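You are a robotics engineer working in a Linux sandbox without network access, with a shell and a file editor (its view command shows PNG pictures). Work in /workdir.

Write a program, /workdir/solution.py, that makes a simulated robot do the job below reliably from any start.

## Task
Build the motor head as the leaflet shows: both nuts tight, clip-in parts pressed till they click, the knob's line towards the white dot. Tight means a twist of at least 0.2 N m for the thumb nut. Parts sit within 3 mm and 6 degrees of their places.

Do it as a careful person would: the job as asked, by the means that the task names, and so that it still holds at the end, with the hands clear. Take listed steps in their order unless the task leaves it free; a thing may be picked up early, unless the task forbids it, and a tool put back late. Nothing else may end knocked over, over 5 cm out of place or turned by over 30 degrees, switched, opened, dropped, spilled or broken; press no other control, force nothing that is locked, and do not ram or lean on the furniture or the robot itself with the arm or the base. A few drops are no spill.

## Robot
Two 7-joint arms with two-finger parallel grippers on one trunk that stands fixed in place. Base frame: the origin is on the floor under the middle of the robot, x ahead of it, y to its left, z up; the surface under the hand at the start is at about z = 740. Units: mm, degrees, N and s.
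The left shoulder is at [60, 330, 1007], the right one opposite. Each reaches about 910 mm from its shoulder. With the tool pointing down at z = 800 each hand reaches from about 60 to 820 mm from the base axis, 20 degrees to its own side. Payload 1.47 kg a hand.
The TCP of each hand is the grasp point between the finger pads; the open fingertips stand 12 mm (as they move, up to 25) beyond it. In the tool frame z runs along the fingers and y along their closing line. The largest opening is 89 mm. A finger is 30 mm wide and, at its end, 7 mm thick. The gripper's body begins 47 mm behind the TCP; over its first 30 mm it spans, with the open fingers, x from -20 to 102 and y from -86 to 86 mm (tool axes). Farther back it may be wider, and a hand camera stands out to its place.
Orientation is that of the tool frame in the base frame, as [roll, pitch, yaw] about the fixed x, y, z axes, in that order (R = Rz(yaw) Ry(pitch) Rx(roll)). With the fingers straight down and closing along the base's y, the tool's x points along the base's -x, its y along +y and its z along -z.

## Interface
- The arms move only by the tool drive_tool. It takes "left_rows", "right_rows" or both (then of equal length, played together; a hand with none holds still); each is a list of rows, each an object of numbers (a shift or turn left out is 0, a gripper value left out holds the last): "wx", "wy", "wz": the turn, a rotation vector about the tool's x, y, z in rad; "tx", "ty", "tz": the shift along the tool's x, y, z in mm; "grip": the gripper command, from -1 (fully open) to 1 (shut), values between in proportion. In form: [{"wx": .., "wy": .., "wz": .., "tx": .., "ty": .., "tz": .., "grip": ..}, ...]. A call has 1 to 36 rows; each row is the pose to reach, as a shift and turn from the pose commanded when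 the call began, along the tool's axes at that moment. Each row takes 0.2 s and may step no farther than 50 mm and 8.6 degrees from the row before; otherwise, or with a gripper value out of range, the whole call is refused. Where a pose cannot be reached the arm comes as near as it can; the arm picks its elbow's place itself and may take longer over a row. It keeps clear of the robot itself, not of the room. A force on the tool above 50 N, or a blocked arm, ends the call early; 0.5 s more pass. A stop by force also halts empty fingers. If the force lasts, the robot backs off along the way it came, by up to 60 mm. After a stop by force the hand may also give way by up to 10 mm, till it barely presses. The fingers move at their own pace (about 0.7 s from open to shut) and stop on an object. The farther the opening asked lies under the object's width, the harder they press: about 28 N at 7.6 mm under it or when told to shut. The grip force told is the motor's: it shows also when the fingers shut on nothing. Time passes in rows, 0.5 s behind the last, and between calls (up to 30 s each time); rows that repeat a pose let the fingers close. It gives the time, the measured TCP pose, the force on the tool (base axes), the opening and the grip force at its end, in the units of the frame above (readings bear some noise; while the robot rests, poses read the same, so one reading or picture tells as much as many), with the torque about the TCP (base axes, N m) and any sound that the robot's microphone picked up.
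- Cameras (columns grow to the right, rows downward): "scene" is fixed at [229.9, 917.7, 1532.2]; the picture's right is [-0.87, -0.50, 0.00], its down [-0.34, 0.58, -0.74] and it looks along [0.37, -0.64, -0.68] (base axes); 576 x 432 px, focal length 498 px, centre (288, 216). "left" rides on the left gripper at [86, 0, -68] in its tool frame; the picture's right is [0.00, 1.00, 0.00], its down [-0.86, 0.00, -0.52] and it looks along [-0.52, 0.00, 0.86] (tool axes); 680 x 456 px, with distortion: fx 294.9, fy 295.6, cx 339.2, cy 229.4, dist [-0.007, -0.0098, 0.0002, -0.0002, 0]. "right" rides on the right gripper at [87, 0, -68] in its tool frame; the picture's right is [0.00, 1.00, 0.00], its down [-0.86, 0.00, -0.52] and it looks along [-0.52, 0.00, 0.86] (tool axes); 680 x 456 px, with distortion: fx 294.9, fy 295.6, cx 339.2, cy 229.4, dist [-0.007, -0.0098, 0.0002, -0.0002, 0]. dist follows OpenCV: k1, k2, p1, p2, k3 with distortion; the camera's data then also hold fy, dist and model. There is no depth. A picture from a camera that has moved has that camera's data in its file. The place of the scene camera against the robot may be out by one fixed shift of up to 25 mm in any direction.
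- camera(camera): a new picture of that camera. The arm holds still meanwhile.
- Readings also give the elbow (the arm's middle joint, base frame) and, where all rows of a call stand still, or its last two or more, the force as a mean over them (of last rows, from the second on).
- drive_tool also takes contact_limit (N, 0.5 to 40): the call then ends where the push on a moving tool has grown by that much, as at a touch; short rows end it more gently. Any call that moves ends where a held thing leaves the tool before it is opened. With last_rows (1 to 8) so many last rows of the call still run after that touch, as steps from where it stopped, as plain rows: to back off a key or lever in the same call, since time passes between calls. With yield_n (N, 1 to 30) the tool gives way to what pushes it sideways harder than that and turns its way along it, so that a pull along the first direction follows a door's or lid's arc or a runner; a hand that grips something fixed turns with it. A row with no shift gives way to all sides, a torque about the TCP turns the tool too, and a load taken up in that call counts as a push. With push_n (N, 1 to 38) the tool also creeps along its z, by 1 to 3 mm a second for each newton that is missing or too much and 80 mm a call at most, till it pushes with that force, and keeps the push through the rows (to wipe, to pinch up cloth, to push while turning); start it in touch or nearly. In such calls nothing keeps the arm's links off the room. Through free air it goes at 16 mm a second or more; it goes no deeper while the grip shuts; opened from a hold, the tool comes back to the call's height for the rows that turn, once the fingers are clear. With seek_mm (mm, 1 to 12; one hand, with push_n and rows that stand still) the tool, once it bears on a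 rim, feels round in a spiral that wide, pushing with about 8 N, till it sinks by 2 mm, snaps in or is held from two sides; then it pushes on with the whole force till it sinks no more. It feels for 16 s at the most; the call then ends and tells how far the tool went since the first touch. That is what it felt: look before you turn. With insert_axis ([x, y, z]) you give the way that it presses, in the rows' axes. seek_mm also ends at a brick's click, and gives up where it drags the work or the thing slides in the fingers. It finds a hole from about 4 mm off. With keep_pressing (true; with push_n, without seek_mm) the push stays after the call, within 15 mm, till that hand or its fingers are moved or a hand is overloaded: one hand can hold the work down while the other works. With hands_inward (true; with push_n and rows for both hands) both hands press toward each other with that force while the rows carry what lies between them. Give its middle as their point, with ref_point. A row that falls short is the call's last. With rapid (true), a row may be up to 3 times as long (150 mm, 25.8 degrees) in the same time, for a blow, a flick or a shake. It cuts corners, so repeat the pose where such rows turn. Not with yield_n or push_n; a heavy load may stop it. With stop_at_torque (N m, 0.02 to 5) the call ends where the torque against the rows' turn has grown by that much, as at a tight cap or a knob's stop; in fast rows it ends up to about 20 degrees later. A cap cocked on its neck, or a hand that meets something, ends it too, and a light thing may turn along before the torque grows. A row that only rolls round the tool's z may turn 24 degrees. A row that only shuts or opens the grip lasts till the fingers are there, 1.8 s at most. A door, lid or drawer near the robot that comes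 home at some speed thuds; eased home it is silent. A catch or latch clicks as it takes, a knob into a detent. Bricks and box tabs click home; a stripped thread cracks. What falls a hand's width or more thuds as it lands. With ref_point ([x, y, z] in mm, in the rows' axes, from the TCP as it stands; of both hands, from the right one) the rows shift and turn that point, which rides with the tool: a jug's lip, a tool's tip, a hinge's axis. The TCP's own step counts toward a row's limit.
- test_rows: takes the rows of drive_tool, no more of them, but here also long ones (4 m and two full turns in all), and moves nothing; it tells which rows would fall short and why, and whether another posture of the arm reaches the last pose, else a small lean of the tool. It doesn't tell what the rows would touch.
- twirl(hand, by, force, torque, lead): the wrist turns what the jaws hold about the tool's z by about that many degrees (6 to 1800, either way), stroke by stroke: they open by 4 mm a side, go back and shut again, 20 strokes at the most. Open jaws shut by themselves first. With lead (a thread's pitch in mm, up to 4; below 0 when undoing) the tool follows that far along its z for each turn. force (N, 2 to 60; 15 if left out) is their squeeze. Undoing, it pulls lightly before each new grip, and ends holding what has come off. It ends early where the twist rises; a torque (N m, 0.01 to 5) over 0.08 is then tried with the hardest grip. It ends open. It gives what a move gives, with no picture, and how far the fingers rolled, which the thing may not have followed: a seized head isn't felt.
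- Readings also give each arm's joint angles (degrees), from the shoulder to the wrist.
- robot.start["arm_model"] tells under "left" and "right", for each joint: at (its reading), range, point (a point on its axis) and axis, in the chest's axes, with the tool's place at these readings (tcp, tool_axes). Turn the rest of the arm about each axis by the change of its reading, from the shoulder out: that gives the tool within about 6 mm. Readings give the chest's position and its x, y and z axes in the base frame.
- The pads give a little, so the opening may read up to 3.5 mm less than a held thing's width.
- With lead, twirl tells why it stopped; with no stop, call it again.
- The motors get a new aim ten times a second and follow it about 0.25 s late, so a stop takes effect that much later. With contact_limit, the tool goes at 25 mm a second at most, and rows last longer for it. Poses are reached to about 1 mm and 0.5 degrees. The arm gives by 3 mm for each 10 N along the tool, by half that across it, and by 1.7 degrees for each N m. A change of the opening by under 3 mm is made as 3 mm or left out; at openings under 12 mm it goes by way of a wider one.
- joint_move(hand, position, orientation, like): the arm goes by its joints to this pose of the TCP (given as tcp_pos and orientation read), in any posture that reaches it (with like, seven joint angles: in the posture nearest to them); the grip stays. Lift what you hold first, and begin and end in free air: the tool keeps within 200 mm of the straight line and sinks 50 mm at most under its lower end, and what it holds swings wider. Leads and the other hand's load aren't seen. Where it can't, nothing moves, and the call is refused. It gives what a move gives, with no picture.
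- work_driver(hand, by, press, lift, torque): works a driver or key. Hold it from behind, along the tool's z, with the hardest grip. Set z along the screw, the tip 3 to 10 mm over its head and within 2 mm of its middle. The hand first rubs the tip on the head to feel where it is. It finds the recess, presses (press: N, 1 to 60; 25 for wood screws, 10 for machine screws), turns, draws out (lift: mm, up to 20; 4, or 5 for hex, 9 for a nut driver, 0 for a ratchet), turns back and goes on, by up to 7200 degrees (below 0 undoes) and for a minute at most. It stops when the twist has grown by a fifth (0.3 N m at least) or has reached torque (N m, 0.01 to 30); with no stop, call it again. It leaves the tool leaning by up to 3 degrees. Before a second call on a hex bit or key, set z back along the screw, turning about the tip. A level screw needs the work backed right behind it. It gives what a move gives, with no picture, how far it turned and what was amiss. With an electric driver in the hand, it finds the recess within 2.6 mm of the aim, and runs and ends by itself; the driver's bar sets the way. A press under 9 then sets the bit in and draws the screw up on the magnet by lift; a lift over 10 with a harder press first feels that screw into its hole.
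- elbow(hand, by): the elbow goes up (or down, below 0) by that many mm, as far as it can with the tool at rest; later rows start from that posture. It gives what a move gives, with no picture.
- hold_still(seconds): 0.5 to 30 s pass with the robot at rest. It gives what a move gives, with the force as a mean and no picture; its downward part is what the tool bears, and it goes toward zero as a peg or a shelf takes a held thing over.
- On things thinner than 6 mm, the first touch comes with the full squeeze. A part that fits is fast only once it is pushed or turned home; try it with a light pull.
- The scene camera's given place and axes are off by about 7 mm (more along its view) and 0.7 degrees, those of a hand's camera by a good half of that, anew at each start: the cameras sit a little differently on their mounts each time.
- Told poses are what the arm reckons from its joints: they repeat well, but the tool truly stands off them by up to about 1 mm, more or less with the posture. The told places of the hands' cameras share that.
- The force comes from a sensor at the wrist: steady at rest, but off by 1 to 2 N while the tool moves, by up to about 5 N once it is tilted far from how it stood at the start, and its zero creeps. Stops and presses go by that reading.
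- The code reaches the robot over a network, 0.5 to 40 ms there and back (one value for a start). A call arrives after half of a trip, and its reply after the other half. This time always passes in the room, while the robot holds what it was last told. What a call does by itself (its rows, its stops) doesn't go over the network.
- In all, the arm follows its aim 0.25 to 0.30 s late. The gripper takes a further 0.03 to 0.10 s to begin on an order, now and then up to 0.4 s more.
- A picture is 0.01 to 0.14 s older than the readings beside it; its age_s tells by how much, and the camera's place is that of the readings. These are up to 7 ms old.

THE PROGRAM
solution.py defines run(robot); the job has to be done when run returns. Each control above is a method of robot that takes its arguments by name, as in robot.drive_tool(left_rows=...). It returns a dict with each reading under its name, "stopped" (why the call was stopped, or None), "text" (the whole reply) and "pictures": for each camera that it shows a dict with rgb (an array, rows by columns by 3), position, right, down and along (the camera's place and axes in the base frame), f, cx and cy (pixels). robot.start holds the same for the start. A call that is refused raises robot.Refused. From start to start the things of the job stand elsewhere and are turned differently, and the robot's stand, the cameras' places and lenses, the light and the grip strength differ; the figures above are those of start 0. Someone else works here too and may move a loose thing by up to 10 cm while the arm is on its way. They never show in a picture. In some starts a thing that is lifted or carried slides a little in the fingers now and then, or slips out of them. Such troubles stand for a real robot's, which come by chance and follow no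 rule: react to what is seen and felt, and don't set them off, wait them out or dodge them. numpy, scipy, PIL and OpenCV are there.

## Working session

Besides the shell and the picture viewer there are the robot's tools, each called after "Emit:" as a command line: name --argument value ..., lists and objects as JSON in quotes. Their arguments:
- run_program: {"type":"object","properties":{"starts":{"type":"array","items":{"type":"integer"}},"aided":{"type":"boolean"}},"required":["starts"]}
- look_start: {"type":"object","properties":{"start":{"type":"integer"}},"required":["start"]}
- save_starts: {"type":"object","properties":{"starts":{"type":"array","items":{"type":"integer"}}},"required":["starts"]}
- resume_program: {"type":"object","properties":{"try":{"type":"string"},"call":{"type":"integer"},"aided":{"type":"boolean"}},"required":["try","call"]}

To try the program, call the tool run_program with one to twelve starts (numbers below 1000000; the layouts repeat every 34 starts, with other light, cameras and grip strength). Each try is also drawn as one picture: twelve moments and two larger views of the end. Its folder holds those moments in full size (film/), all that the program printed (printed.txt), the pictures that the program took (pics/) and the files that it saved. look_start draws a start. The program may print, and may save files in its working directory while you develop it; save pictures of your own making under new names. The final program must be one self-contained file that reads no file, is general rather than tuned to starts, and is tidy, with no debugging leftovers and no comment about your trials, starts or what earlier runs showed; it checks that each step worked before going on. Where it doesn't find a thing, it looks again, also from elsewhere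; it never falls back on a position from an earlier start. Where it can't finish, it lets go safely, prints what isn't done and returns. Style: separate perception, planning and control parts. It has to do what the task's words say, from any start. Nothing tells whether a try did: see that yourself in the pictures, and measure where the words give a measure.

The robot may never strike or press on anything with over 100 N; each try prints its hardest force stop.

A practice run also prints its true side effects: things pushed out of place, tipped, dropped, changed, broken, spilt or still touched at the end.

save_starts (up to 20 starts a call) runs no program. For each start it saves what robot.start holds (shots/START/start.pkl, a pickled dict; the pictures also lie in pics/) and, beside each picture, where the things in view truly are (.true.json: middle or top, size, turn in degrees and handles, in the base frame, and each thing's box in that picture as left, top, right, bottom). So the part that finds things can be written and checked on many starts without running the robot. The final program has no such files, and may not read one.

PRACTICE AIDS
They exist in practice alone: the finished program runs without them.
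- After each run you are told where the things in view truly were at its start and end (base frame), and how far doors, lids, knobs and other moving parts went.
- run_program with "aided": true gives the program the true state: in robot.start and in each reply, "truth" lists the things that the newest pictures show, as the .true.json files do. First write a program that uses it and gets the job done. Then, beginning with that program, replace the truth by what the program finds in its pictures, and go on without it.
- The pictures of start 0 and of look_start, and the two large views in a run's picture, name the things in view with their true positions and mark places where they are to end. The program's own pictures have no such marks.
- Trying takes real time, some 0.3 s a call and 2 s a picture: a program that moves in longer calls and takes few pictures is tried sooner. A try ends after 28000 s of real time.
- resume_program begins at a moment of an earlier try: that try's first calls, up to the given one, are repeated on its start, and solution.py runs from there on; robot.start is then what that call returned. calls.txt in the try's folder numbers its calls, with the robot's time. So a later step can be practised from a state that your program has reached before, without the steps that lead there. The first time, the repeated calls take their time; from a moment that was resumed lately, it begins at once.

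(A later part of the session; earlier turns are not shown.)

```bash
cd /workdir && cat src/50_control.py src/60_job.py devtail.py build.py
```

```text
# ======================================================================================
# Control
# ======================================================================================

class Setback(Exception):
    """A step didn't go as planned, and has to be tried anew after a fresh look."""


class Refusal(Setback):
    """The robot refused a move."""


class Arm:
    """One arm with its gripper and its camera, and the part that it holds."""

    def __init__(self, robot, hand, readings, world):
        self.robot, self.hand, self.readings, self.world = robot, hand, readings, world
        self.part, self.part_in_hand, self.clicks = None, None, 0
        self.aim = self.tool

    def reading(self, name):
        return np.array(self.readings[f"{self.hand}_{name}"], float)

    @property
    def tool(self):
        axes = Rotation.from_euler("xyz", self.reading("orientation"), degrees=True).as_matrix()
        return pose(axes, self.reading("tcp_pos"))

    @property
    def joints(self):
        return self.reading("joint angles")

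    @property
    def opening(self):
        return int(np.clip(self.reading("grip_width").round(), 0, 89))

    @property
    def load(self):
        """Points on the outside of the held part, in the tool frame."""
        return moved(self.part_in_hand, self.part.kind.shape.hull) if self.part else np.zeros((0, 3))

    def call(self, control, **arguments):
        try:
            reply = getattr(self.robot, control)(**arguments)
        except self.robot.Refused as refusal:
            trace("REFUSED", control, refusal)
            raise Refusal(f"{control} was refused: {refusal}") from None
        self.readings.update(reply)
        self.clicks += bool(re.search(r"heard:.*(snap|click)", reply["text"]))
        if self.part:
            self.part.pose = self.tool @ self.part_in_hand
        trace("call", self, control, arguments, reply)
        return reply

    def drive(self, rows, **options):
        return self.call("drive_tool", **{f"{self.hand}_rows": rows}, **options)

    def arrive(self, aim):
        """Notes the commanded pose, about which the measured one scatters, unless the tool stands well off it."""
        tool = self.tool
        self.aim = pose(aim[:3, :3] if angle_between(aim, tool) < 0.45 else tool[:3, :3],
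                        aim[:3, 3] if distance(aim, tool) < 1.1 else tool[:3, 3])

    def move(self, *waypoints, step=35.0, limit=None):
        """Goes straight through poses, by that many mm a row; with a limit it stops at a touch and then gives True."""
        path = [self.aim]
        for goal in waypoints:
            start = path[-1]
            count = int(np.ceil(max(distance(start, goal) / step, angle_between(start, goal) / 6, 1)))
            path += [between(start, goal, (k + 1) / count) for k in range(count)]
        path.append(path[-1])
        for first in range(0, len(path) - 1, 36):
            leg = path[first:first + 37]
            changes = [inverse(leg[0]) @ goal for goal in leg[1:]]
            rows = [dict(zip(("tx", "ty", "tz", "wx", "wy", "wz"), map(float, [*c[:3, 3], *rotation_vector(c)])))
                    for c in changes]
            stopped = self.drive(rows, **({"contact_limit": limit} if limit else {}))["stopped"]
            if stopped:
                way = unit(leg[-1][:3, 3] - leg[0][:3, 3])
                self.aim = leg[-1] if limit else self.tool
                self.aim = shift(*way * dot(way, self.tool[:3, 3] - self.aim[:3, 3])) @ self.aim
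                if not limit:
                    raise Setback(f"the {self.hand} arm was stopped: {stopped}")
                return True
        self.arrive(path[-1])
        return False

    def settle(self, goal, step=20.0):
        """Goes to a pose, and makes up for what it is still off."""
        for _ in range(3):
            if distance(self.aim, goal) < 0.2 and angle_between(self.aim, goal) < 0.1:
                return
            self.move(goal, step=step)
        if distance(self.tool, goal) > 2.5 or angle_between(self.tool, goal) > 1.5:
            raise Setback(f"the {self.hand} arm fell short")

    def grip(self, opening):
        command = float(np.clip(1 - 2 * opening / OPEN, -1, 1))
        self.drive([{"grip": command}, {"grip": command}])

    def relief(self):
        return Relief(self.world.others(self.part))

    def rise(self):
        """Goes straight up to the height of travel."""
        rungs, _ = ladder(self.hand, self.tool, self.opening, self.load, self.relief(), self.joints)
        if distance(rungs[0], rungs[-1]) > 5:
            self.move(*rungs[1:], step=25)

    def travel(self, tool, joints=None):
        """Goes from one pose at the height of travel to another."""
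        relief = self.relief()
        joints = posture_for(self.hand, tool, relief) if joints is None else joints
        if joints is None:
            raise Setback(f"the {self.hand} arm can't reach there")
        stages = route(self.hand, self.joints, joints, self.opening, self.load, relief)
        for stage, goal in zip(stages, [*forward(self.hand, np.array(stages))[0][:-1], tool]):
            self.swing(goal, stage)

    def swing(self, tool, joints, splits=3):
        """One move by the joints. It is made in halves where the wrist is about straight, or where it is refused."""
        change, bends = np.abs(joints - self.joints), (joints[5], self.joints[5])
        if change.max() < 8 or not splits:
            self.move(tool)
            return
        if splits == 1 or change[4:].max() < 36 or min(bends) > 20 or max(bends) < -20:
            angles = Rotation.from_matrix(tool[:3, :3]).as_euler("xyz", degrees=True)
            try:
                stopped = self.call("joint_move", hand=self.hand, position=tool[:3, 3].tolist(),
                                    orientation=angles.tolist(), like=joints.tolist())["stopped"]
            except Refusal:
                pass
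            else:
                self.arrive(tool)
                if stopped:
                    raise Setback(f"the {self.hand} arm was stopped: {stopped}")
                return
        middle = (self.joints + joints) / 2
        self.swing(forward(self.hand, middle)[0], middle, splits - 1)
        self.swing(tool, joints, splits - 1)

    def hover(self, tool):
        """Goes high above a pose; gives the way down to it."""
        rungs, joints = ladder(self.hand, tool, self.opening, self.load, self.relief())
        self.travel(rungs[-1], joints)
        return rungs[-2::-1]

    def look(self):
        picture = self.call("camera", camera=self.hand)["pictures"][self.hand]
        return View(picture, self.world.cameras[self.hand], Thing(hand_kind(self.opening), self.tool))

    def take(self, part, grip):
        """Shuts the fingers on a part, which comes to lie in the middle between them."""
        self.grip(grip.width - 8 if part.kind.soft else 0)
        if not grip.width - 9 < self.reading("grip_width") < grip.width + 2.5:
            raise Setback(f"the fingers didn't close on the {part.kind.name}")
        held = inverse(self.tool) @ part.pose
        self.part, self.part_in_hand = part, held

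    def let_go(self, opening):
        self.part = None
        self.grip(opening)


# ======================================================================================
# The job
# ======================================================================================

# Where each camera stands for the first look round, where on the table it looks, and the bearing of the picture's top.
SURVEY = {
    "left": (((430, 120, 1060), (600, 180), -140), ((620, 0, 1120), (620, 60), -100), ((610, 180, 1130), (620, 180), 0),
             ((760, 430, 1110), (720, 430), 0), ((600, 680, 1110), (620, 620), 40), ((640, 400, 1120), (620, 330), 90),
             ((440, 500, 1100), (540, 500), 120)),
    "right": (((430, -200, 1060), (600, -150), 130), ((640, -20, 1120), (620, -60), 90), ((600, -100, 1130), (600, -60), 0),
              ((760, -230, 1110), (760, -230), 0), ((620, -400, 1110), (640, -330), -70),
              ((440, -330, 1100), (540, -300), -110)),
}

PECKS = [(0, 0)] + [(r * np.cos(a), r * np.sin(a)) for r, n in ((1.2, 6), (2.4, 10), (3.6, 14))
                    for a in np.arange(n) * 2 * np.pi / n]


class Job:
    def __init__(self, robot):
        self.world, readings = World(), dict(robot.start)
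        self.arms = {hand: Arm(robot, hand, readings, self.world) for hand in HANDS}

    def use(self, hand):
        """Gives an arm the table to itself."""
        for other in self.arms.values():
            if other.hand != hand and distance(other.tool, parking_pose(other.hand)) > 20:
                other.rise()
                other.travel(parking_pose(other.hand))
        return self.arms.get(hand)

    def look_round(self):
        views = []
        for hand, stations in SURVEY.items():
            arm = self.use(hand)
            arm.grip(OPEN)
            for eye, target, bearing in stations:
                arm.travel(looking_pose(eye, (*target, TABLE_TOP), bearing))
                views.append(arm.look())
        return views

    def pick(self, part, transfer):
        arm, world = self.use(transfer.hand), self.world
        grasp, planned = inverse(part.pose) @ transfer.take, part.pose
        width, wide = transfer.grasps.openings
        arm.grip(OPEN)
        way = arm.hover(transfer.take)
        views = [arm.look()]
        if not world.track(part, views):
            raise Setback(f"the {part.kind.name} isn't where it was")
        relief, tool = arm.relief(), part.pose @ grasp
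        height = max(40, hand_lift(Relief(world.things), tool[:3, :3], tool[:3, 3], (OPEN,), ROOMY) + 10)
        arm.move(*[rung for rung in way if rung[2, 3] > tool[2, 3] + height + 20], shift(z=height) @ tool)
        views.append(arm.look())
        if not world.track(part, views[1:]):
            raise Setback(f"the {part.kind.name} isn't where it was")
        tool = part.pose @ grasp
        arm.grip(wide)
        arm.settle(shift(z=height) @ tool)
        if arm.move(shift(z=3) @ tool, step=5, limit=5):
            raise Setback(f"the hand met something on its way to the {part.kind.name}")
        arm.move(tool, step=1.5, limit=5)
        arm.take(part, transfer.grasps.grip)
        arm.move(shift(z=20) @ arm.aim, step=7)
        arm.rise()
        world.seen_in_hand(part, arm.look())
        return arm

    def put_down(self, arm, place, transfer):
        tool = place @ inverse(arm.part_in_hand)
        way = arm.hover(tool)
        arm.move(*way[:-1], shift(z=12) @ tool, step=25)
        arm.settle(shift(z=12) @ tool)
        arm.move(shift(z=-1) @ tool, step=1, limit=3)
        arm.let_go(transfer.grasps.openings[1])
        arm.move(shift(z=25) @ arm.aim, step=6)
        arm.rise()

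    def insert(self, arm, base, seat, transfer):
        part, world = arm.part, self.world
        kind = part.kind
        way = arm.hover(base.pose @ seat @ inverse(arm.part_in_hand))
        for height in (None, kind.entry + 25):
            if height:
                tool = base.pose @ seat @ inverse(arm.part_in_hand)
                arm.move(*[rung for rung in way if rung[2, 3] > tool[2, 3] + height + 20], shift(z=height) @ tool, step=20)
            view = arm.look()
            found = world.seen_in_hand(part, view)
            if kind is COVER:
                arm.part_in_hand = inverse(arm.tool) @ found.thing.pose
            else:
                world.track(base, [view])
        tool = base.pose @ seat @ inverse(arm.part_in_hand)
        bottom = transfer.gap if transfer.gap else -1
        for dx, dy in PECKS[:17]:
            aim = shift(*(turn(Z, heading(tool[:3, 1]) - 90)[:3, :3] @ (dx, dy, 0))) @ tool
            arm.settle(shift(z=kind.entry + 3) @ aim, step=8)
            arm.move(shift(z=bottom) @ aim, step=1.2, limit=4)
            height = arm.tool[2, 3] - tool[2, 3]
            trace("peck", kind.name, dx, dy, height, transfer.gap, (arm.tool - tool)[:2, 3])
            if height < max(kind.entry - 3.5, transfer.gap + 1):
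                break
            arm.move(shift(z=kind.entry + 3) @ aim, step=4)
        else:
            arm.move(shift(z=bottom) @ shift(*-aim[:3, 3] + tool[:3, 3]) @ aim, step=1.2, limit=15)
            trace("peck-failed", kind.name, arm.tool[2, 3] - tool[2, 3])
        clicks = arm.clicks
        if height > transfer.gap + 1:
            arm.move(shift(z=bottom - 2) @ aim, step=1, limit=12)
            trace("pushed", kind.name, arm.tool[2, 3] - tool[2, 3])
        if kind is NUT:
            for _ in range(5):
                reply = arm.call("twirl", hand=arm.hand, by=1440, force=20, torque=0.35, lead=1.0)
                if "torque asked" in reply["text"]:
                    break
            arm.aim = arm.tool
        arm.let_go(transfer.grasps.openings[1])
        arm.move(shift(z=25) @ arm.aim, step=6)
        arm.rise()
        part.pose = base.pose @ seat
        world.seats[part] = seat
        for x, y in kind.press_at:
            self.press(arm, part, moved(part.pose, (x, y, kind.shape.high[2])))
        arm.grip(OPEN)
        trace("after", part, arm.look(), world)

    def press(self, arm, part, point):
        tool, cost = pressing_pose(arm.hand, point, Relief(self.world.others(part)), arm.joints)
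        if not np.isfinite(cost):
            raise Setback("no way to press")
        arm.grip(0)
        way = arm.hover(tool)
        arm.move(*way[:-1], shift(z=part.kind.entry + 8) @ tool, step=25)
        arm.settle(shift(z=part.kind.entry + 8) @ tool)
        clicks = arm.clicks
        for limit in (3, 10, 22, 38) if part.kind.clips else (3, 10):
            arm.move(shift(z=-25) @ arm.aim, step=1.2, limit=limit)
            trace("press", part.kind.name, limit, arm.tool[2, 3] - tool[2, 3], arm.clicks - clicks)
            if arm.clicks > clicks:
                break
        arm.move(shift(z=20) @ arm.aim, step=6)
        arm.rise()

    def fit(self, kind, base, seat):
        world = self.world
        for _ in range(4):
            goal = base.pose @ seat
            part = min((t for t in world.of(kind) if t not in world.seats), key=lambda t: distance(t.pose, goal))
            transfer = plan_transfer(world, part, goal)
            trace("transfer", part, transfer)
            if transfer is None:
                raise Setback(f"no way was found to move the {kind.name}")
            place = transfer.put @ inverse(transfer.take) @ part.pose
            seat_here = inverse(base.pose) @ place
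            arm = self.pick(part, transfer)
            if transfer.goal.entry:
                self.insert(arm, base, seat_here, transfer)
                return
            self.put_down(arm, place, transfer)

    def build(self, first=0):
        if not first:
            self.world.survey(self.look_round())
        for number, (kind, base, seat) in list(enumerate(STEPS))[first:]:
            trace("step", number, self)
            try:
                self.fit(kind, self.world.of(base)[0], seat)
            except Setback as setback:
                print(number, kind.name, setback)
                for arm in self.arms.values():
                    if arm.part:
                        return
                    arm.rise()
        self.use(None)


def run(robot):
    Job(robot).build()


# ---------------- dev tail ----------------
import pickle, time, os, traceback
cv2.setNumThreads(1)
np.set_printoptions(precision=2, suppress=True, linewidth=200)
_log = open('log.txt', 'a'); _n = {'calls': 0, 'img': 0, 't': 0}
KINDS = {k.name: k for k in list(globals().values()) if isinstance(k, Kind)}
def _w(*a): print(*a, file=_log, flush=True)
def _delta(a, b, frame=np.eye(4)):
    R = frame[:3, :3].T
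    return 'd%s r%s' % (R @ (b.centre - a.centre), np.degrees(R @ rotation_vector(b.pose @ inverse(a.pose))))
def _img(v, things, tag):
    _n['img'] += 1; s = 1.5
    im = cv2.resize(v.image.astype(np.uint8)[..., ::-1], None, fx=s, fy=s, interpolation=cv2.INTER_CUBIC)
    for t in things:
        f = find_edges(v, t, 1)
        if f is not None:
            for p in (v.project(f[0])[0] + .5) * s - .5: cv2.circle(im, (int(p[0] * 8), int(p[1] * 8)), 5, (255, 255, 0), -1, cv2.LINE_AA, 3)
    name = 'i%03d_%s' % (_n['img'], tag.replace(' ', '_').replace("'", ''))
    cv2.imwrite(name + '.jpg', im, [1, 88]); return name
def _state(W):
    return dict(cams={h: (c.offset, c.pivot, c.table_tone) for h, c in W.cameras.items()}, table=W.table and (W.table.low, W.table.high),
                things=[(t.kind.name, t.pose, W.seats.get(t)) for t in W.things])
def _restore(W, d):
    for h, c in d['cams'].items(): W.cameras[h].offset, W.cameras[h].pivot, W.cameras[h].table_tone = c
    W.table = Table(*d['table']); W.things = []
    for n, p, s in d['things']:
        W.things.append(Thing(KINDS[n], p))
        if s is not None: W.seats[W.things[-1]] = s
def trace(tag, *a):
    if tag == 'call':
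        arm, control, args, r = a; _n['calls'] += 1; _n['t'] = r.get('time', _n['t'])
        if control == 'camera':
            p = dict(r['pictures'][arm.hand]); p['rgb'] = cv2.imencode('.png', p['rgb'])[1]
            pickle.dump(dict(pic=p, hand=arm.hand, tool=arm.tool, opening=arm.opening, world=_state(arm.world), held=arm.part and arm.world.things.index(arm.part)), open('c%04d.pkl' % _n['calls'], 'wb'))
            _w('  #%d camera' % _n['calls']); return
        rows = args.get(arm.hand + '_rows'); x = ''
        if rows: x = '%dr %s' % (len(rows), ' '.join('%s=%.2f' % kv for kv in rows[-1].items() if abs(kv[1]) > .004 or kv[0] == 'grip')) + ' ' + ' '.join('%s=%s' % kv for kv in args.items() if 'rows' not in kv[0])
        if control == 'joint_move': x = 'dq%.0f' % np.abs(arm.joints - args['like']).max()
        extra = [l for l in r['text'].split('\n') if not re.match(r'(left|right)[_ ]|time|chest|truth', l) and 'as much as was asked' not in l and l.strip()]
        _w('  #%d %.0fs %s %s %s p%s F%s w%.1f %s %s' % (_n['calls'], _n['t'], arm.hand[0], control[:5], x, arm.tool[:3, 3], arm.reading('ft_force'), arm.reading('grip_width'), 'STOP' if r['stopped'] else '', ' | '.join(extra)[:300]))
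    elif tag == 'track':
        t, f, views = a; _w(' track', t.kind.name, 'q%.1f s%.2f' % (f.quality, f.support), _delta(t, f.thing), _img(views[-1], [f.thing], t.kind.name))
    elif tag == 'hand':
        t, k, o, v = a; _w(' hand', t.kind.name, *['q%.1f s%.2f %s;' % (f.quality, f.support, _delta(t, f.thing, v.hand.pose)) for f in (k, o)], _img(v, [k.thing], 'hand'))
    elif tag == 'after':
        t, v, W = a; W.stage([v], t); f = judge(Thing(t.kind, t.pose), [v], freedom=FREE * .5)
        _w(' after', t.kind.name, 'q%.1f s%.2f' % (f.quality, f.support), _delta(t, f.thing), _img(v, [f.thing], 'after'))
    elif tag == 'find':
        f = a[1]
        if f is None or f.quality < 3.2 or f.support < .55: _w(' find', a[0], f and 'q%.1f s%.2f %s' % (f.quality, f.support, f.thing.centre))
    elif tag == 'transfer':
        t, tr = a; _w('TRANSFER', t.kind.name, t.centre, 'lean %.0f' % lean(t.pose), tr and '%s cost%.0f tilt %.0f>%.0f w%.0f gap%.1f %s' % (tr.hand, tr.cost, 180 - lean(tr.take), 180 - lean(tr.put), tr.grasps.grip.width, tr.gap, 'seat' if tr.goal.entry else 'table %s' % tr.goal.pose[:3, 3]))
    elif tag == 'step':
        _w('STEP', a[0], STEPS[a[0]][0].name, 'call', _n['calls'], 'sim %.0f cpu %.0f' % (_n['t'], time.process_time()))
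        pickle.dump(dict(_state(a[1].world), calls=_n['calls']), open('step%02d.pkl' % a[0], 'wb'))
    else: _w(' ' + tag, *[round(float(x), 2) if isinstance(x, (float, np.floating)) else x for x in a])
RESUME = None
def run(robot):
    job = Job(robot)
    try:
        if RESUME:
            d = pickle.load(open('/workdir/%s/step%02d.pkl' % RESUME, 'rb')); _restore(job.world, d); _n['calls'] = d['calls']
            job.arms['left'].call('hold_still', seconds=0.5)
            job.build(RESUME[1])
        else: job.build()
    finally: _w('END sim %.0f cpu %.0f' % (_n['t'], time.process_time()))
import glob,sys,re,ast
src=''.join(open(f).read() for f in sorted(glob.glob('/workdir/src/*.py')))
if sys.argv[1:]==['final']:
    src=re.sub(r'(?m)^ *trace\(.*\)\n','',src);assert 'trace' not in src
else:
    src="import os;os.environ['OMP_NUM_THREADS']='1';os.environ['OPENBLAS_NUM_THREADS']='1'\n"+src+open('/workdir/devtail.py').read()
    if sys.argv[1:]:
        run=glob.glob('runs/'+sys.argv[1]+'*')[0];n=int(sys.argv[2]);src=src.replace('RESUME = None','RESUME = %r'%((run,n),))
        import pickle;print(run,'call',pickle.load(open(f'{run}/step{n:02d}.pkl','rb'))['calls'])
ast.parse(src);open('/workdir/solution.py','w').write(src)
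```

```bash
cd /workdir && cat src/40_planning.py
```

```text
# ======================================================================================
# Planning
# ======================================================================================

# ---- The arms ----

HANDS = ("left", "right")
SIDE = {"left": -1, "right": 1}
SHOULDER = {hand: np.array([60.0, -330.0 * SIDE[hand], 1007.0]) for hand in HANDS}
UPPER_ARM, FOREARM, WRIST_TO_TCP = np.array([52.5, 0, 293]), np.array([-77.5, 0, 342.5]), np.array([-76, 0, 246.8])
JOINT_RANGE = np.array([(-175, 175), (-116, 118), (-175, 175), (23, 181), (-175, 175), (-95, 178), (-175, 175)], float)
HALF_TURN = np.diag([-1.0, -1.0, 1.0])
ARM_RADIUS = 58


def spins(axis, radians):
    """Rotation matrices about the y or the z axis."""
    i, j, k = {"y": (2, 0, 1), "z": (0, 1, 2)}[axis]
    matrices = np.zeros(np.shape(radians) + (3, 3))
    matrices[..., i, i] = matrices[..., j, j] = np.cos(radians)
    matrices[..., j, i], matrices[..., i, j], matrices[..., k, k] = np.sin(radians), -np.sin(radians), 1
    return matrices


def joint_signs(hand):
    return np.where(np.arange(7) % 2, 1, SIDE[hand])


def forward(hand, joints):
    """The tool's poses, the elbows and the wrists for rows of joint angles."""
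    q = np.moveaxis(np.radians(joints * joint_signs(hand)), -1, 0)
    axes = spins("z", q[0]) @ spins("y", q[1]) @ spins("z", q[2])
    elbows, axes = SHOULDER[hand] + axes @ UPPER_ARM, axes @ spins("y", q[3])
    wrists, axes = elbows + axes @ FOREARM, axes @ spins("z", q[4]) @ spins("y", q[5])
    tools = np.tile(np.eye(4), axes.shape[:-2] + (1, 1))
    tools[..., :3, :3], tools[..., :3, 3] = axes @ spins("z", q[6]) @ HALF_TURN, wrists + axes @ WRIST_TO_TCP
    return tools, elbows, wrists


def postures(hand, tools, step):
    """The ways to reach each pose, for steps of the last joint: whose pose it is, joint angles, elbow and wrist."""
    rolls = np.radians(np.arange(-162, 163, step))
    owner, q7 = (a.ravel() for a in np.meshgrid(np.arange(len(tools)), rolls, indexing="ij"))
    last = tools[owner, :3, :3] @ HALF_TURN @ spins("z", -q7)
    reach = tools[owner, :3, 3] - SHOULDER[hand] - last @ WRIST_TO_TCP
    upper, fore = np.linalg.norm(UPPER_ARM), np.linalg.norm(FOREARM)
    bend = (dot(reach, reach) - upper ** 2 - fore ** 2) / (2 * upper * fore)
    q4 = np.arccos(np.clip(bend, -1, 1)) + np.arctan2(*UPPER_ARM[::2]) - np.arctan2(*FOREARM[::2])
    span, seen = spins("y", -q4) @ UPPER_ARM + FOREARM, np.einsum("nji,nj->ni", last, reach)
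    flex = span[:, 2] / np.hypot(seen[:, 0], seen[:, 2])
    possible = (np.abs(bend) < 1) & (np.abs(flex) < 1)
    owner, q7, last, reach, q4, span, seen, flex = (a[possible] for a in (owner, q7, last, reach, q4, span, seen, flex))
    ways = []
    for wrist_way in (1, -1):
        q6 = np.arctan2(-seen[:, 0], seen[:, 2]) + wrist_way * np.arccos(flex)
        axes = last @ spins("y", -q6)
        local = np.einsum("nji,nj->ni", axes, reach)
        q5 = np.arctan2(span[:, 1], span[:, 0]) - np.arctan2(local[:, 1], local[:, 0])
        axes = axes @ spins("z", -q5) @ spins("y", -q4)
        for s in (1, -1):
            q = np.stack([np.arctan2(s * axes[:, 1, 2], s * axes[:, 0, 2]), s * np.arccos(np.clip(axes[:, 2, 2], -1, 1)),
                          np.arctan2(s * axes[:, 2, 1], -s * axes[:, 2, 0]), q4, q5, q6, q7], 1)
            joints = (np.degrees(q) * joint_signs(hand) + 180) % 360 - 180
            ways.append((owner, joints, SHOULDER[hand] + axes @ UPPER_ARM, SHOULDER[hand] + reach))
    return [np.concatenate(column) for column in zip(*ways)]


def forearm_lift(relief, elbows, wrists):
    """How much higher forearms would have to be to clear what is on the table."""
    points = wrists[..., None, :] + np.linspace(0, 1, 7)[:, None] * (elbows - wrists)[..., None, :]
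    return relief.lift(points - ARM_RADIUS * Z, ARM_RADIUS)


def best_postures(hand, tools, relief, step=3, like=None):
    """For each pose the easiest posture, or one like a given one, and its strain (inf if there is none)."""
    owner, joints, elbows, wrists = postures(hand, tools, step)
    room = np.minimum(joints - JOINT_RANGE[:, 0], JOINT_RANGE[:, 1] - joints)
    arm = unit(wrists - SHOULDER[hand])
    elbow_side = elbows - SHOULDER[hand] - dot(elbows - SHOULDER[hand], arm)[:, None] * arm
    swivel = np.degrees(np.arccos(np.clip(dot(unit(elbow_side), unit(Z - arm[:, 2:] * arm)), -1, 1)))
    outside = np.linalg.norm((wrists - SHOULDER[hand])[:, :2], axis=1)
    strain = ((np.maximum(40 - room, 0) ** 2).sum(1) / 100 + (swivel / 25) ** 2 + np.abs(joints[:, 2:5:2]).sum(1) / 60
              + np.maximum(260 - outside, 0) / 20 + np.clip(15 - joints[:, 5], 0, 20) / 8)
    fit = (room.min(1) > 12) & (swivel < 70) & (outside > 150) & (np.abs(joints[:, 2:5:2]).max(1) < 125)
    fit[fit] = forearm_lift(relief, elbows[fit], wrists[fit]) < -5
    rank = strain if like is None else strain + np.abs(joints - like).sum(1) / 8
    order = np.flatnonzero(fit)[np.argsort(-rank[fit])]
    chosen, strains = np.zeros((len(tools), 7)), np.full(len(tools), np.inf)
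    chosen[owner[order]], strains[owner[order]] = joints[order], strain[order]
    return chosen, strains


def posture_for(hand, tool, relief, like=None):
    joints, strains = best_postures(hand, tool[None], relief, 1, like)
    return joints[0] if np.isfinite(strains[0]) else None


# ---- Room for the hand ----

class Relief:
    """The height of the table and of some things on it, for each square mm."""

    CORNER, SIZE, COARSE = np.array([100, -750]), (1100, 1800), 4

    def __init__(self, things):
        self.heights, self.widened = np.full(self.SIZE, TABLE_TOP, np.float32), {}
        for thing in things:
            back = inverse(thing.pose)
            ray = np.where(np.abs(back[:3, 2]) < 1e-9, 1e-9, -back[:3, 2])
            for solid in thing.kind.shape.bulk:
                hull = moved(thing.pose, solid.hull_points())[:, :2] - self.CORNER
                low, high = (np.clip(p, 0, self.SIZE).astype(int) for p in (hull.min(0) - 1, hull.max(0) + 2))
                if (high > low).all():
                    starts = ground_grid(low + self.CORNER, high + self.CORNER - 1, 1, 1500.0)
                    flat = moved(back, starts.reshape(-1, 3))
                    tops = 1500 - solid.hit(flat, np.broadcast_to(ray, flat.shape)).reshape(starts.shape[:2])
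                    window = self.heights[low[0]:high[0], low[1]:high[1]]
                    np.maximum(window, tops, out=window)
        self.level = 25 + max([TABLE_TOP + DECK.shape.high[2]] + [
            moved(t.pose, t.kind.shape.hull)[:, 2].max() for t in things if t.kind is not LEAFLET])

    def lift(self, points, margin):
        """How much higher sets of points would have to be to clear all that lies within a margin around them."""
        cell = 1 if margin < 8 else self.COARSE
        if margin not in self.widened:
            steps = np.arange(-(margin // cell), margin // cell + 1)
            disc = (np.hypot(*np.meshgrid(steps, steps)) <= margin / cell + 0.3).astype(np.uint8)
            blocks = cv2.dilate(self.heights, np.ones((cell, cell), np.uint8))[::cell, ::cell]
            self.widened[margin] = cv2.dilate(blocks, disc)
        heights = self.widened[margin]
        i, j = (np.clip((points[..., k] - self.CORNER[k]) / cell + 0.5, 0, heights.shape[k] - 1).astype(np.int32)
                for k in (0, 1))
        return (heights[i, j] - points[..., 2]).max(-1)


@functools.lru_cache(maxsize=None)
def hand_points(opening):
    """Points on the fingers' edges, and more sparsely on the rest of the hand, in the tool frame."""
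    solids = hand_kind(round(opening)).shape.solids
    fingers = [s for s in solids if s.half[1] < 6.5]
    rest = [s for s in solids if s not in fingers]
    tips = np.vstack([np.r_[s.hull_points(), s.edge_samples(4)[:, :3]] for s in fingers])
    body = np.vstack([np.r_[s.edge_samples(16)[:, :3], s.surface_samples(18)[0], s.hull_points()[::3 if s.round else 1]]
                      for s in rest])
    return tips.astype(np.float32), body.astype(np.float32)


def underside(points, cell):
    """The lowest of the points over each square of a grid."""
    points = points[np.argsort(points[:, 2])]
    return points[np.unique(np.floor(points[:, :2] / cell) @ (1, 4096), return_index=True)[1]]


def hand_lift(relief, rotation, positions, openings, margin):
    """How much higher a hand at each of some positions would have to be, to keep a margin from what is around."""
    tips, body = (np.vstack(sets) @ rotation.T.astype(np.float32) for sets in zip(*map(hand_points, openings)))
    positions = np.asarray(positions, np.float32)[..., None, :]
    return np.maximum(relief.lift(positions + underside(tips, 1.5), margin),
                      relief.lift(positions + underside(body, 7), 4 + 2 * margin) + 2 * margin)


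def lowest_point(tool, opening, load):
    """The height of the lowest point of a hand and of its load (points in the tool frame)."""
    return moved(tool, np.vstack([*hand_points(opening), load]))[:, 2].min()


# ---- Grasps ----

PAD_HALF_WIDTH, PAD_LENGTH = 15.0, 36.0
TIGHT, ROOMY = 2, 5       # margins about the fingers
FINGER_GAP = 5.0          # between an open finger and the part


@dataclass(eq=False)
class Grasps:
    """Grasps of one kind with the same turn of the tool against the part: the tool's positions, and their costs."""
    grip: Grip
    rotation: np.ndarray
    positions: np.ndarray
    costs: np.ndarray

    @property
    def openings(self):
        return self.grip.width, min(self.grip.width + 2 * FINGER_GAP, OPEN)


def pad_places(grip, pitch):
    """Where the patch's middle may lie in the tool's x and z so that the pads hold well, and at what cost."""
    step = np.clip(np.hypot(*grip.patch) / 10, 1.5, 4)
    patch = np.array([(a, b) for a in spread(grip.patch[0] / 2, step) for b in spread(grip.patch[1] / 2, step / 2)])
    cosine, sine = np.cos(np.radians(pitch)), np.sin(np.radians(pitch))
    on_pad = patch @ np.array([[cosine, sine], [sine, -cosine]])
    tip, span = fingertip(grip.width), np.abs(on_pad).max(0)
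    across = np.arange(0, PAD_HALF_WIDTH + span[0], 2 * step) if pitch % 180 else np.array([0.0, 8.0])
    depths = np.arange(tip - 22, tip + span[1], step / (1 if pitch % 180 else 2))
    places = np.array([(x, z) for x in np.r_[across, -across[1:]] for z in depths])
    spots = places[:, None] + on_pad
    inset = np.minimum(np.minimum(PAD_HALF_WIDTH - np.abs(spots[..., 0]), tip - spots[..., 1]),
                       spots[..., 1] - tip + PAD_LENGTH)
    held = np.clip(inset, 0, 1)
    weights = held / np.maximum(held.sum(1, keepdims=True), 1e-9)
    middle = weights @ patch
    extent = np.sqrt(12 * np.maximum(weights @ dot(patch, patch) - dot(middle, middle), 0))
    wanted, deepest = min(np.sqrt(12 * patch.var(0).sum()), 22), inset.max(1)
    costs = (12 * np.maximum(1 - extent / wanted, 0) + np.maximum(7 - deepest, 0) + 0.25 * np.abs(middle[:, 0])
             + 0.05 * np.abs(weights[:, None] @ spots)[:, 0, 0] + grip.penalty)
    good = (extent > min(4, 0.8 * wanted)) & (deepest > 3.4)
    return places[good], costs[good]


@functools.lru_cache(maxsize=None)
def grasps_of(kind):
    """All ways to hold a kind, in its own frame, leaving out those that its symmetries give."""
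    found = []
    for grip, pitch in itertools.product(kind.grips, range(-165, 181, 15)):
        up = X if grip.axis is Z else Z
        centred = grip.axis is not Z and not np.any(grip.centre[:2])
        for side in (1,) if centred and (kind.order != 1 or grip.headings > 1) else (1, -1):
            if abs(pitch) > grip.steepest:
                continue
            y = side * grip.axis
            rotation = np.stack([np.cross(y, -up), y, -up], 1) @ turn(Y, pitch)[:3, :3]
            places, costs = pad_places(grip, pitch)
            positions = grip.centre - places @ rotation.T[::2]
            grasps = Grasps(grip, rotation, positions, costs)
            tips, body = (np.vstack(sets) @ rotation.T for sets in zip(*map(hand_points, grasps.openings)))
            body = body[np.linalg.norm(body + positions.mean(0) - kind.shape.centre, axis=1) < kind.shape.radius + 40]
            free = kind.shape.clearance(positions[:, None] + tips).min(1) > -1
            free &= kind.shape.clearance(positions[:, None] + body).min(1, initial=9) > 2.5
            for spin in spins("z", 2 * np.pi * np.arange(grip.headings) / grip.headings) if free.any() else ():
                found.append(Grasps(grip, spin @ rotation, positions[free] @ spin.T, costs[free]))
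    return found


class Site:
    """A pose of a part, on the table or in its seat, with what it costs each hand to hold it there in each way."""

    def __init__(self, kind, place, relief, entry=0.0, penalty=0.0):
        self.kind, self.pose, self.entry = kind, place, entry
        families = grasps_of(kind)
        ends = np.cumsum([0] + [len(family.costs) for family in families])
        self.costs = np.full((len(HANDS), ends[-1]), np.inf)
        self.tools, self.gaps = np.zeros(self.costs.shape + (4, 4)), np.zeros(self.costs.shape)
        stances = []
        for index, frame in itertools.product(range(len(families)), place @ np.array(kind.symmetries(24))):
            stance = self._stance(families[index], frame, relief)
            if stance is not None:
                stances.append((np.arange(ends[index], ends[index + 1]), *stance))
        if not stances:
            return
        typical = np.array([tools[costs.argmin()] for _, tools, costs, _ in stances])
        for h, hand in enumerate(HANDS):
            strains = np.maximum(*(best_postures(hand, shift(z=up) @ typical, relief)[1] for up in (0, entry + 70)))
            for (rows, tools, costs, gaps), strain in zip(stances, strains):
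                better = costs + strain + penalty < self.costs[h, rows]
                self.costs[h, rows[better]] = (costs + strain + penalty)[better]
                self.tools[h, rows[better]], self.gaps[h, rows[better]] = tools[better], gaps[better]

    def _stance(self, family, frame, relief):
        """The tool's poses for some grasps, what it costs to be there, and how far above its place the part is let go."""
        rotation = frame[:3, :3] @ family.rotation
        tilt = 180 - lean(rotation)
        if tilt > 91 or abs(rotation[2, 1]) > 0.3 or rotation[2, 0] < -0.6:
            return None
        positions = moved(frame, family.positions)
        screwed = self.kind is NUT and self.entry > 0
        allowed = 0.0 if screwed else max(self.entry - 4, 0)
        lift = hand_lift(relief, rotation, positions, family.openings, TIGHT) + 1.2
        free = lift <= allowed
        if screwed:
            free &= (tilt < 1) & (np.linalg.norm(family.positions[:, :2], axis=1) < 0.1)
        if not free.any():
            return None
        gaps, cramped = np.maximum(lift, 0), np.zeros(len(lift))
        cramped[free] = hand_lift(relief, rotation, positions[free], family.openings, ROOMY) + 2.5 - gaps[free]
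        shallow = np.maximum(min(self.entry, 9) - self.entry + gaps, 0)
        costs = ((tilt / 30) ** 2 + 15 * abs(rotation[2, 1]) + np.clip(cramped, 0, 4) + 2 * shallow
                 + np.minimum(gaps, 1) + 0.1 * gaps)
        tools = np.tile(pose(rotation), (len(positions), 1, 1))
        tools[:, :3, 3] = positions
        return tools, np.where(free, costs, np.inf), gaps


@dataclass(eq=False)
class Transfer:
    """One move of a part by one hand."""
    hand: str
    grasps: Grasps
    take: np.ndarray      # the tool's pose at the part
    put: np.ndarray       # the tool's pose with the part at its goal
    gap: float            # how far above that the fingers have to let go
    goal: Site
    cost: float


def best_transfer(start, goal):
    families = grasps_of(start.kind)
    costs = start.costs + goal.costs + np.concatenate([family.costs for family in families])
    best = np.unravel_index(costs.argmin(), costs.shape)
    family = families[np.searchsorted(np.cumsum([len(f.costs) for f in families]), best[1], "right")]
    return Transfer(HANDS[best[0]], family, start.tools[best], goal.tools[best], goal.gaps[best], goal, costs[best])


# ---- Moving a part to its seat, with stops on the table where one grasp won't do ----

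STOP_COST = 9.0


def free_spots(kind, relief, table, near, count):
    """Roomy places on the table, well within reach, and each some way from the others."""
    bare = (relief.heights[::5, ::5] <= TABLE_TOP).astype(np.uint8)
    grid = ground_grid(Relief.CORNER, Relief.CORNER + Relief.SIZE - 5, 5, TABLE_TOP)
    size = np.linalg.norm(kind.shape.hull[:, :2] - kind.shape.centre[:2], axis=1).max()
    size = kind.shape.radius if kind.rare_rests or len(kind.rests) > 1 else size
    room = np.minimum(5 * cv2.distanceTransform(bare, cv2.DIST_L2, 5), table.inset(grid) - 20) - size
    ranges = np.array([np.linalg.norm((grid - SHOULDER[hand])[..., :2], axis=2) for hand in HANDS])
    merit = (np.minimum(room, 60) - 0.3 * np.maximum(ranges[0] - 560, 0) - 0.3 * np.maximum(380 - ranges.min(0), 0)
             - 0.03 * np.linalg.norm(grid - near, axis=2))
    merit[room < 12], spots = -np.inf, []
    for k in range(count):
        shared = merit - 0.3 * np.maximum(ranges[1] - 600, 0) * (k % 2)
        if np.isfinite(shared.max()):
            spots.append(grid[np.unravel_index(shared.argmax(), merit.shape)])
            merit[np.linalg.norm(grid - spots[-1], axis=2) < 70] = -np.inf
    return spots


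def stops(kind, spots, relief):
    """Sites on the table at which a part can be put down to be taken anew."""
    for spot, rest in itertools.product(spots, kind.rests + tuple(r for r in kind.rare_rests if abs(r[2, 2]) < 0.5)):
        standing = rest is UPRIGHT
        span = 360 / (kind.order or 360) if standing else 180 if kind.reversible else 360
        for angle in np.arange(0, span, 30):
            place = shift(*spot[:2]) @ turn(Z, angle) @ kind.resting(rest)
            yield Site(kind, place, relief, penalty=0 if standing else 2)


def plan_transfer(world, part, seat):
    """The first move of the cheapest chain of moves that brings a part to its seat; None if there is none."""
    kind, relief = part.kind, Relief(world.others(part))
    start, goal = Site(kind, part.pose, relief), Site(kind, seat, relief, kind.entry)
    best = best_transfer(start, goal)
    if best.cost < 2.2 * STOP_COST or not np.isfinite(start.costs).any():
        return best if np.isfinite(best.cost) else None
    total, sites = best.cost, []
    for spot in free_spots(kind, relief, world.table, part.centre, 6):
        sites += stops(kind, [spot], relief)
        onward = [best_transfer(site, goal).cost for site in sites]
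        hopeful = [(sites[k], onward[k]) for k in np.argsort(onward)[:8]]
        for site, direct in zip(sites, onward):
            first = best_transfer(start, site)
            if first.cost + STOP_COST < total:
                rest = min([direct] + [best_transfer(site, other).cost + STOP_COST + last for other, last in hopeful])
                if first.cost + STOP_COST + rest < total:
                    best, total = first, first.cost + STOP_COST + rest
        if total < 4 * STOP_COST:
            break
    trace("plan", kind.name, total)
    return best if np.isfinite(total) else None


# ---- Pressing, looking and getting there ----

def pressing_pose(hand, point, relief, like):
    """A pose in which the shut fingertips bear on a point from above, and its cost."""
    tools = []
    for tilt, angle in itertools.product((0, 15, -15, 30), range(0, 360, 15)):
        edge = shift(15.5 * np.sign(tilt), 0, -fingertip(0))
        tools.append(shift(*point) @ turn(Z, angle) @ turn(X, 180) @ turn(Y, tilt) @ edge)
    joints, strains = best_postures(hand, np.array(tools), relief, like=like)
    costs = strains + np.abs(joints - like).sum(1) / 60
    for k in np.flatnonzero(np.isfinite(costs)):
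        tight, roomy = (hand_lift(relief, tools[k][:3, :3], tools[k][:3, 3], (0,), m) for m in (TIGHT, ROOMY))
        costs[k] += np.inf if tight > 0.5 else 3 * (roomy > 0) + (180 - lean(tools[k])) / 2
    return tools[costs.argmin()], costs.min()


CAMERA_IN_TOOL = pose(Rotation.from_matrix([[0, -0.857, -0.516], [1, 0, 0], [0, -0.516, 0.857]]).as_matrix(), (86.5, 0, -68))


def looking_pose(eye, target, bearing):
    """The tool's pose in which its camera looks at a target, with the picture's top towards a bearing."""
    along, top = unit(np.subtract(target, eye, dtype=float)), turn(Z, bearing)[:3, 0]
    down = unit(dot(top, along) * along - top)
    return pose(np.stack([np.cross(down, along), down, along], 1), eye) @ inverse(CAMERA_IN_TOOL)


def parking_pose(hand):
    return shift(270, -620 * SIDE[hand], 1080) @ turn(Z, -55 * SIDE[hand]) @ turn(X, 180)


def ladder(hand, tool, opening, load, relief, like=None):
    """Poses from a tool's pose up to the height of travel, as straight up as the arm can go, and the top's posture."""
    rise = max(relief.level - lowest_point(tool, opening, load), 0)
    inward, rungs = unit((SHOULDER[hand] - tool[:3, 3]) * (1, 1, 0)), []
    for height in np.linspace(0, rise, 2 + int(rise / 45)):
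        for pull in (0, 8, 16, 30, 50, 80, -20, -50) if height else (0,):
            rung = shift(*(height * Z + pull * inward)) @ tool
            joints = posture_for(hand, rung, relief, like)
            if joints is not None:
                rungs.append(rung)
                like = joints
                break
        else:
            rungs.append(shift(z=height) @ tool)
    return rungs, like


def route(hand, start, goal, opening, load, relief, splits=3):
    """Postures that lead to a goal posture such that the moves by the joints between them stay high and straight."""
    shares = np.linspace(0, 1, 21)[:, None]
    tools, elbows, wrists = forward(hand, start + shares * (goal - start))
    points = np.vstack([hand_points(opening)[0][::8], hand_points(opening)[1][::4], load])
    swept, places = points @ tools[:, :3, :3].transpose(0, 2, 1) + tools[:, None, :3, 3], tools[:, :3, 3]
    chord = places[0] + shares * (places[-1] - places[0])
    lifts = np.maximum(relief.lift(swept, 20) + 12, forearm_lift(relief, elbows, wrists) + 10)
    lifts = np.maximum(lifts, relief.level - 15 - swept[..., 2].min(1))
    tilts = np.array([180 - lean(tool) for tool in tools])
    good = (lifts.max() <= max(lifts[0], lifts[-1], 0) + 2 and np.linalg.norm(places - chord, axis=1).max() < 130
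            and places[:, 2].min() > places[[0, -1], 2].min() - 30 and tilts.max() < tilts[[0, -1]].max() + 12)
    if good or not splits:
        return [goal]
    middle = tools[10].copy()
    if tilts[10] > tilts[[0, -1]].max():
        middle = turn(unit(np.cross(middle[:3, 2], -Z)), tilts[10] - tilts[[0, -1]].mean()) @ middle
    for outward, extra in itertools.product((0.5, 1, 0, -0.5), (8, 40, 80)):
        middle[:3, 3] = chord[10] + outward * (places[10] - chord[10]) * (1, 1, 0)
        middle[2, 3] += extra + max(relief.level - lowest_point(middle, opening, load), 0)
        via = posture_for(hand, middle, relief, (start + goal) / 2) if relief.lift(moved(middle, points), 20) < -20 else None
        if via is not None and np.abs(via - (start + goal) / 2).max() < 60:
            return [*route(hand, start, via, opening, load, relief, splits - 1),
                    *route(hand, via, goal, opening, load, relief, splits - 1)]
    return [goal]
```

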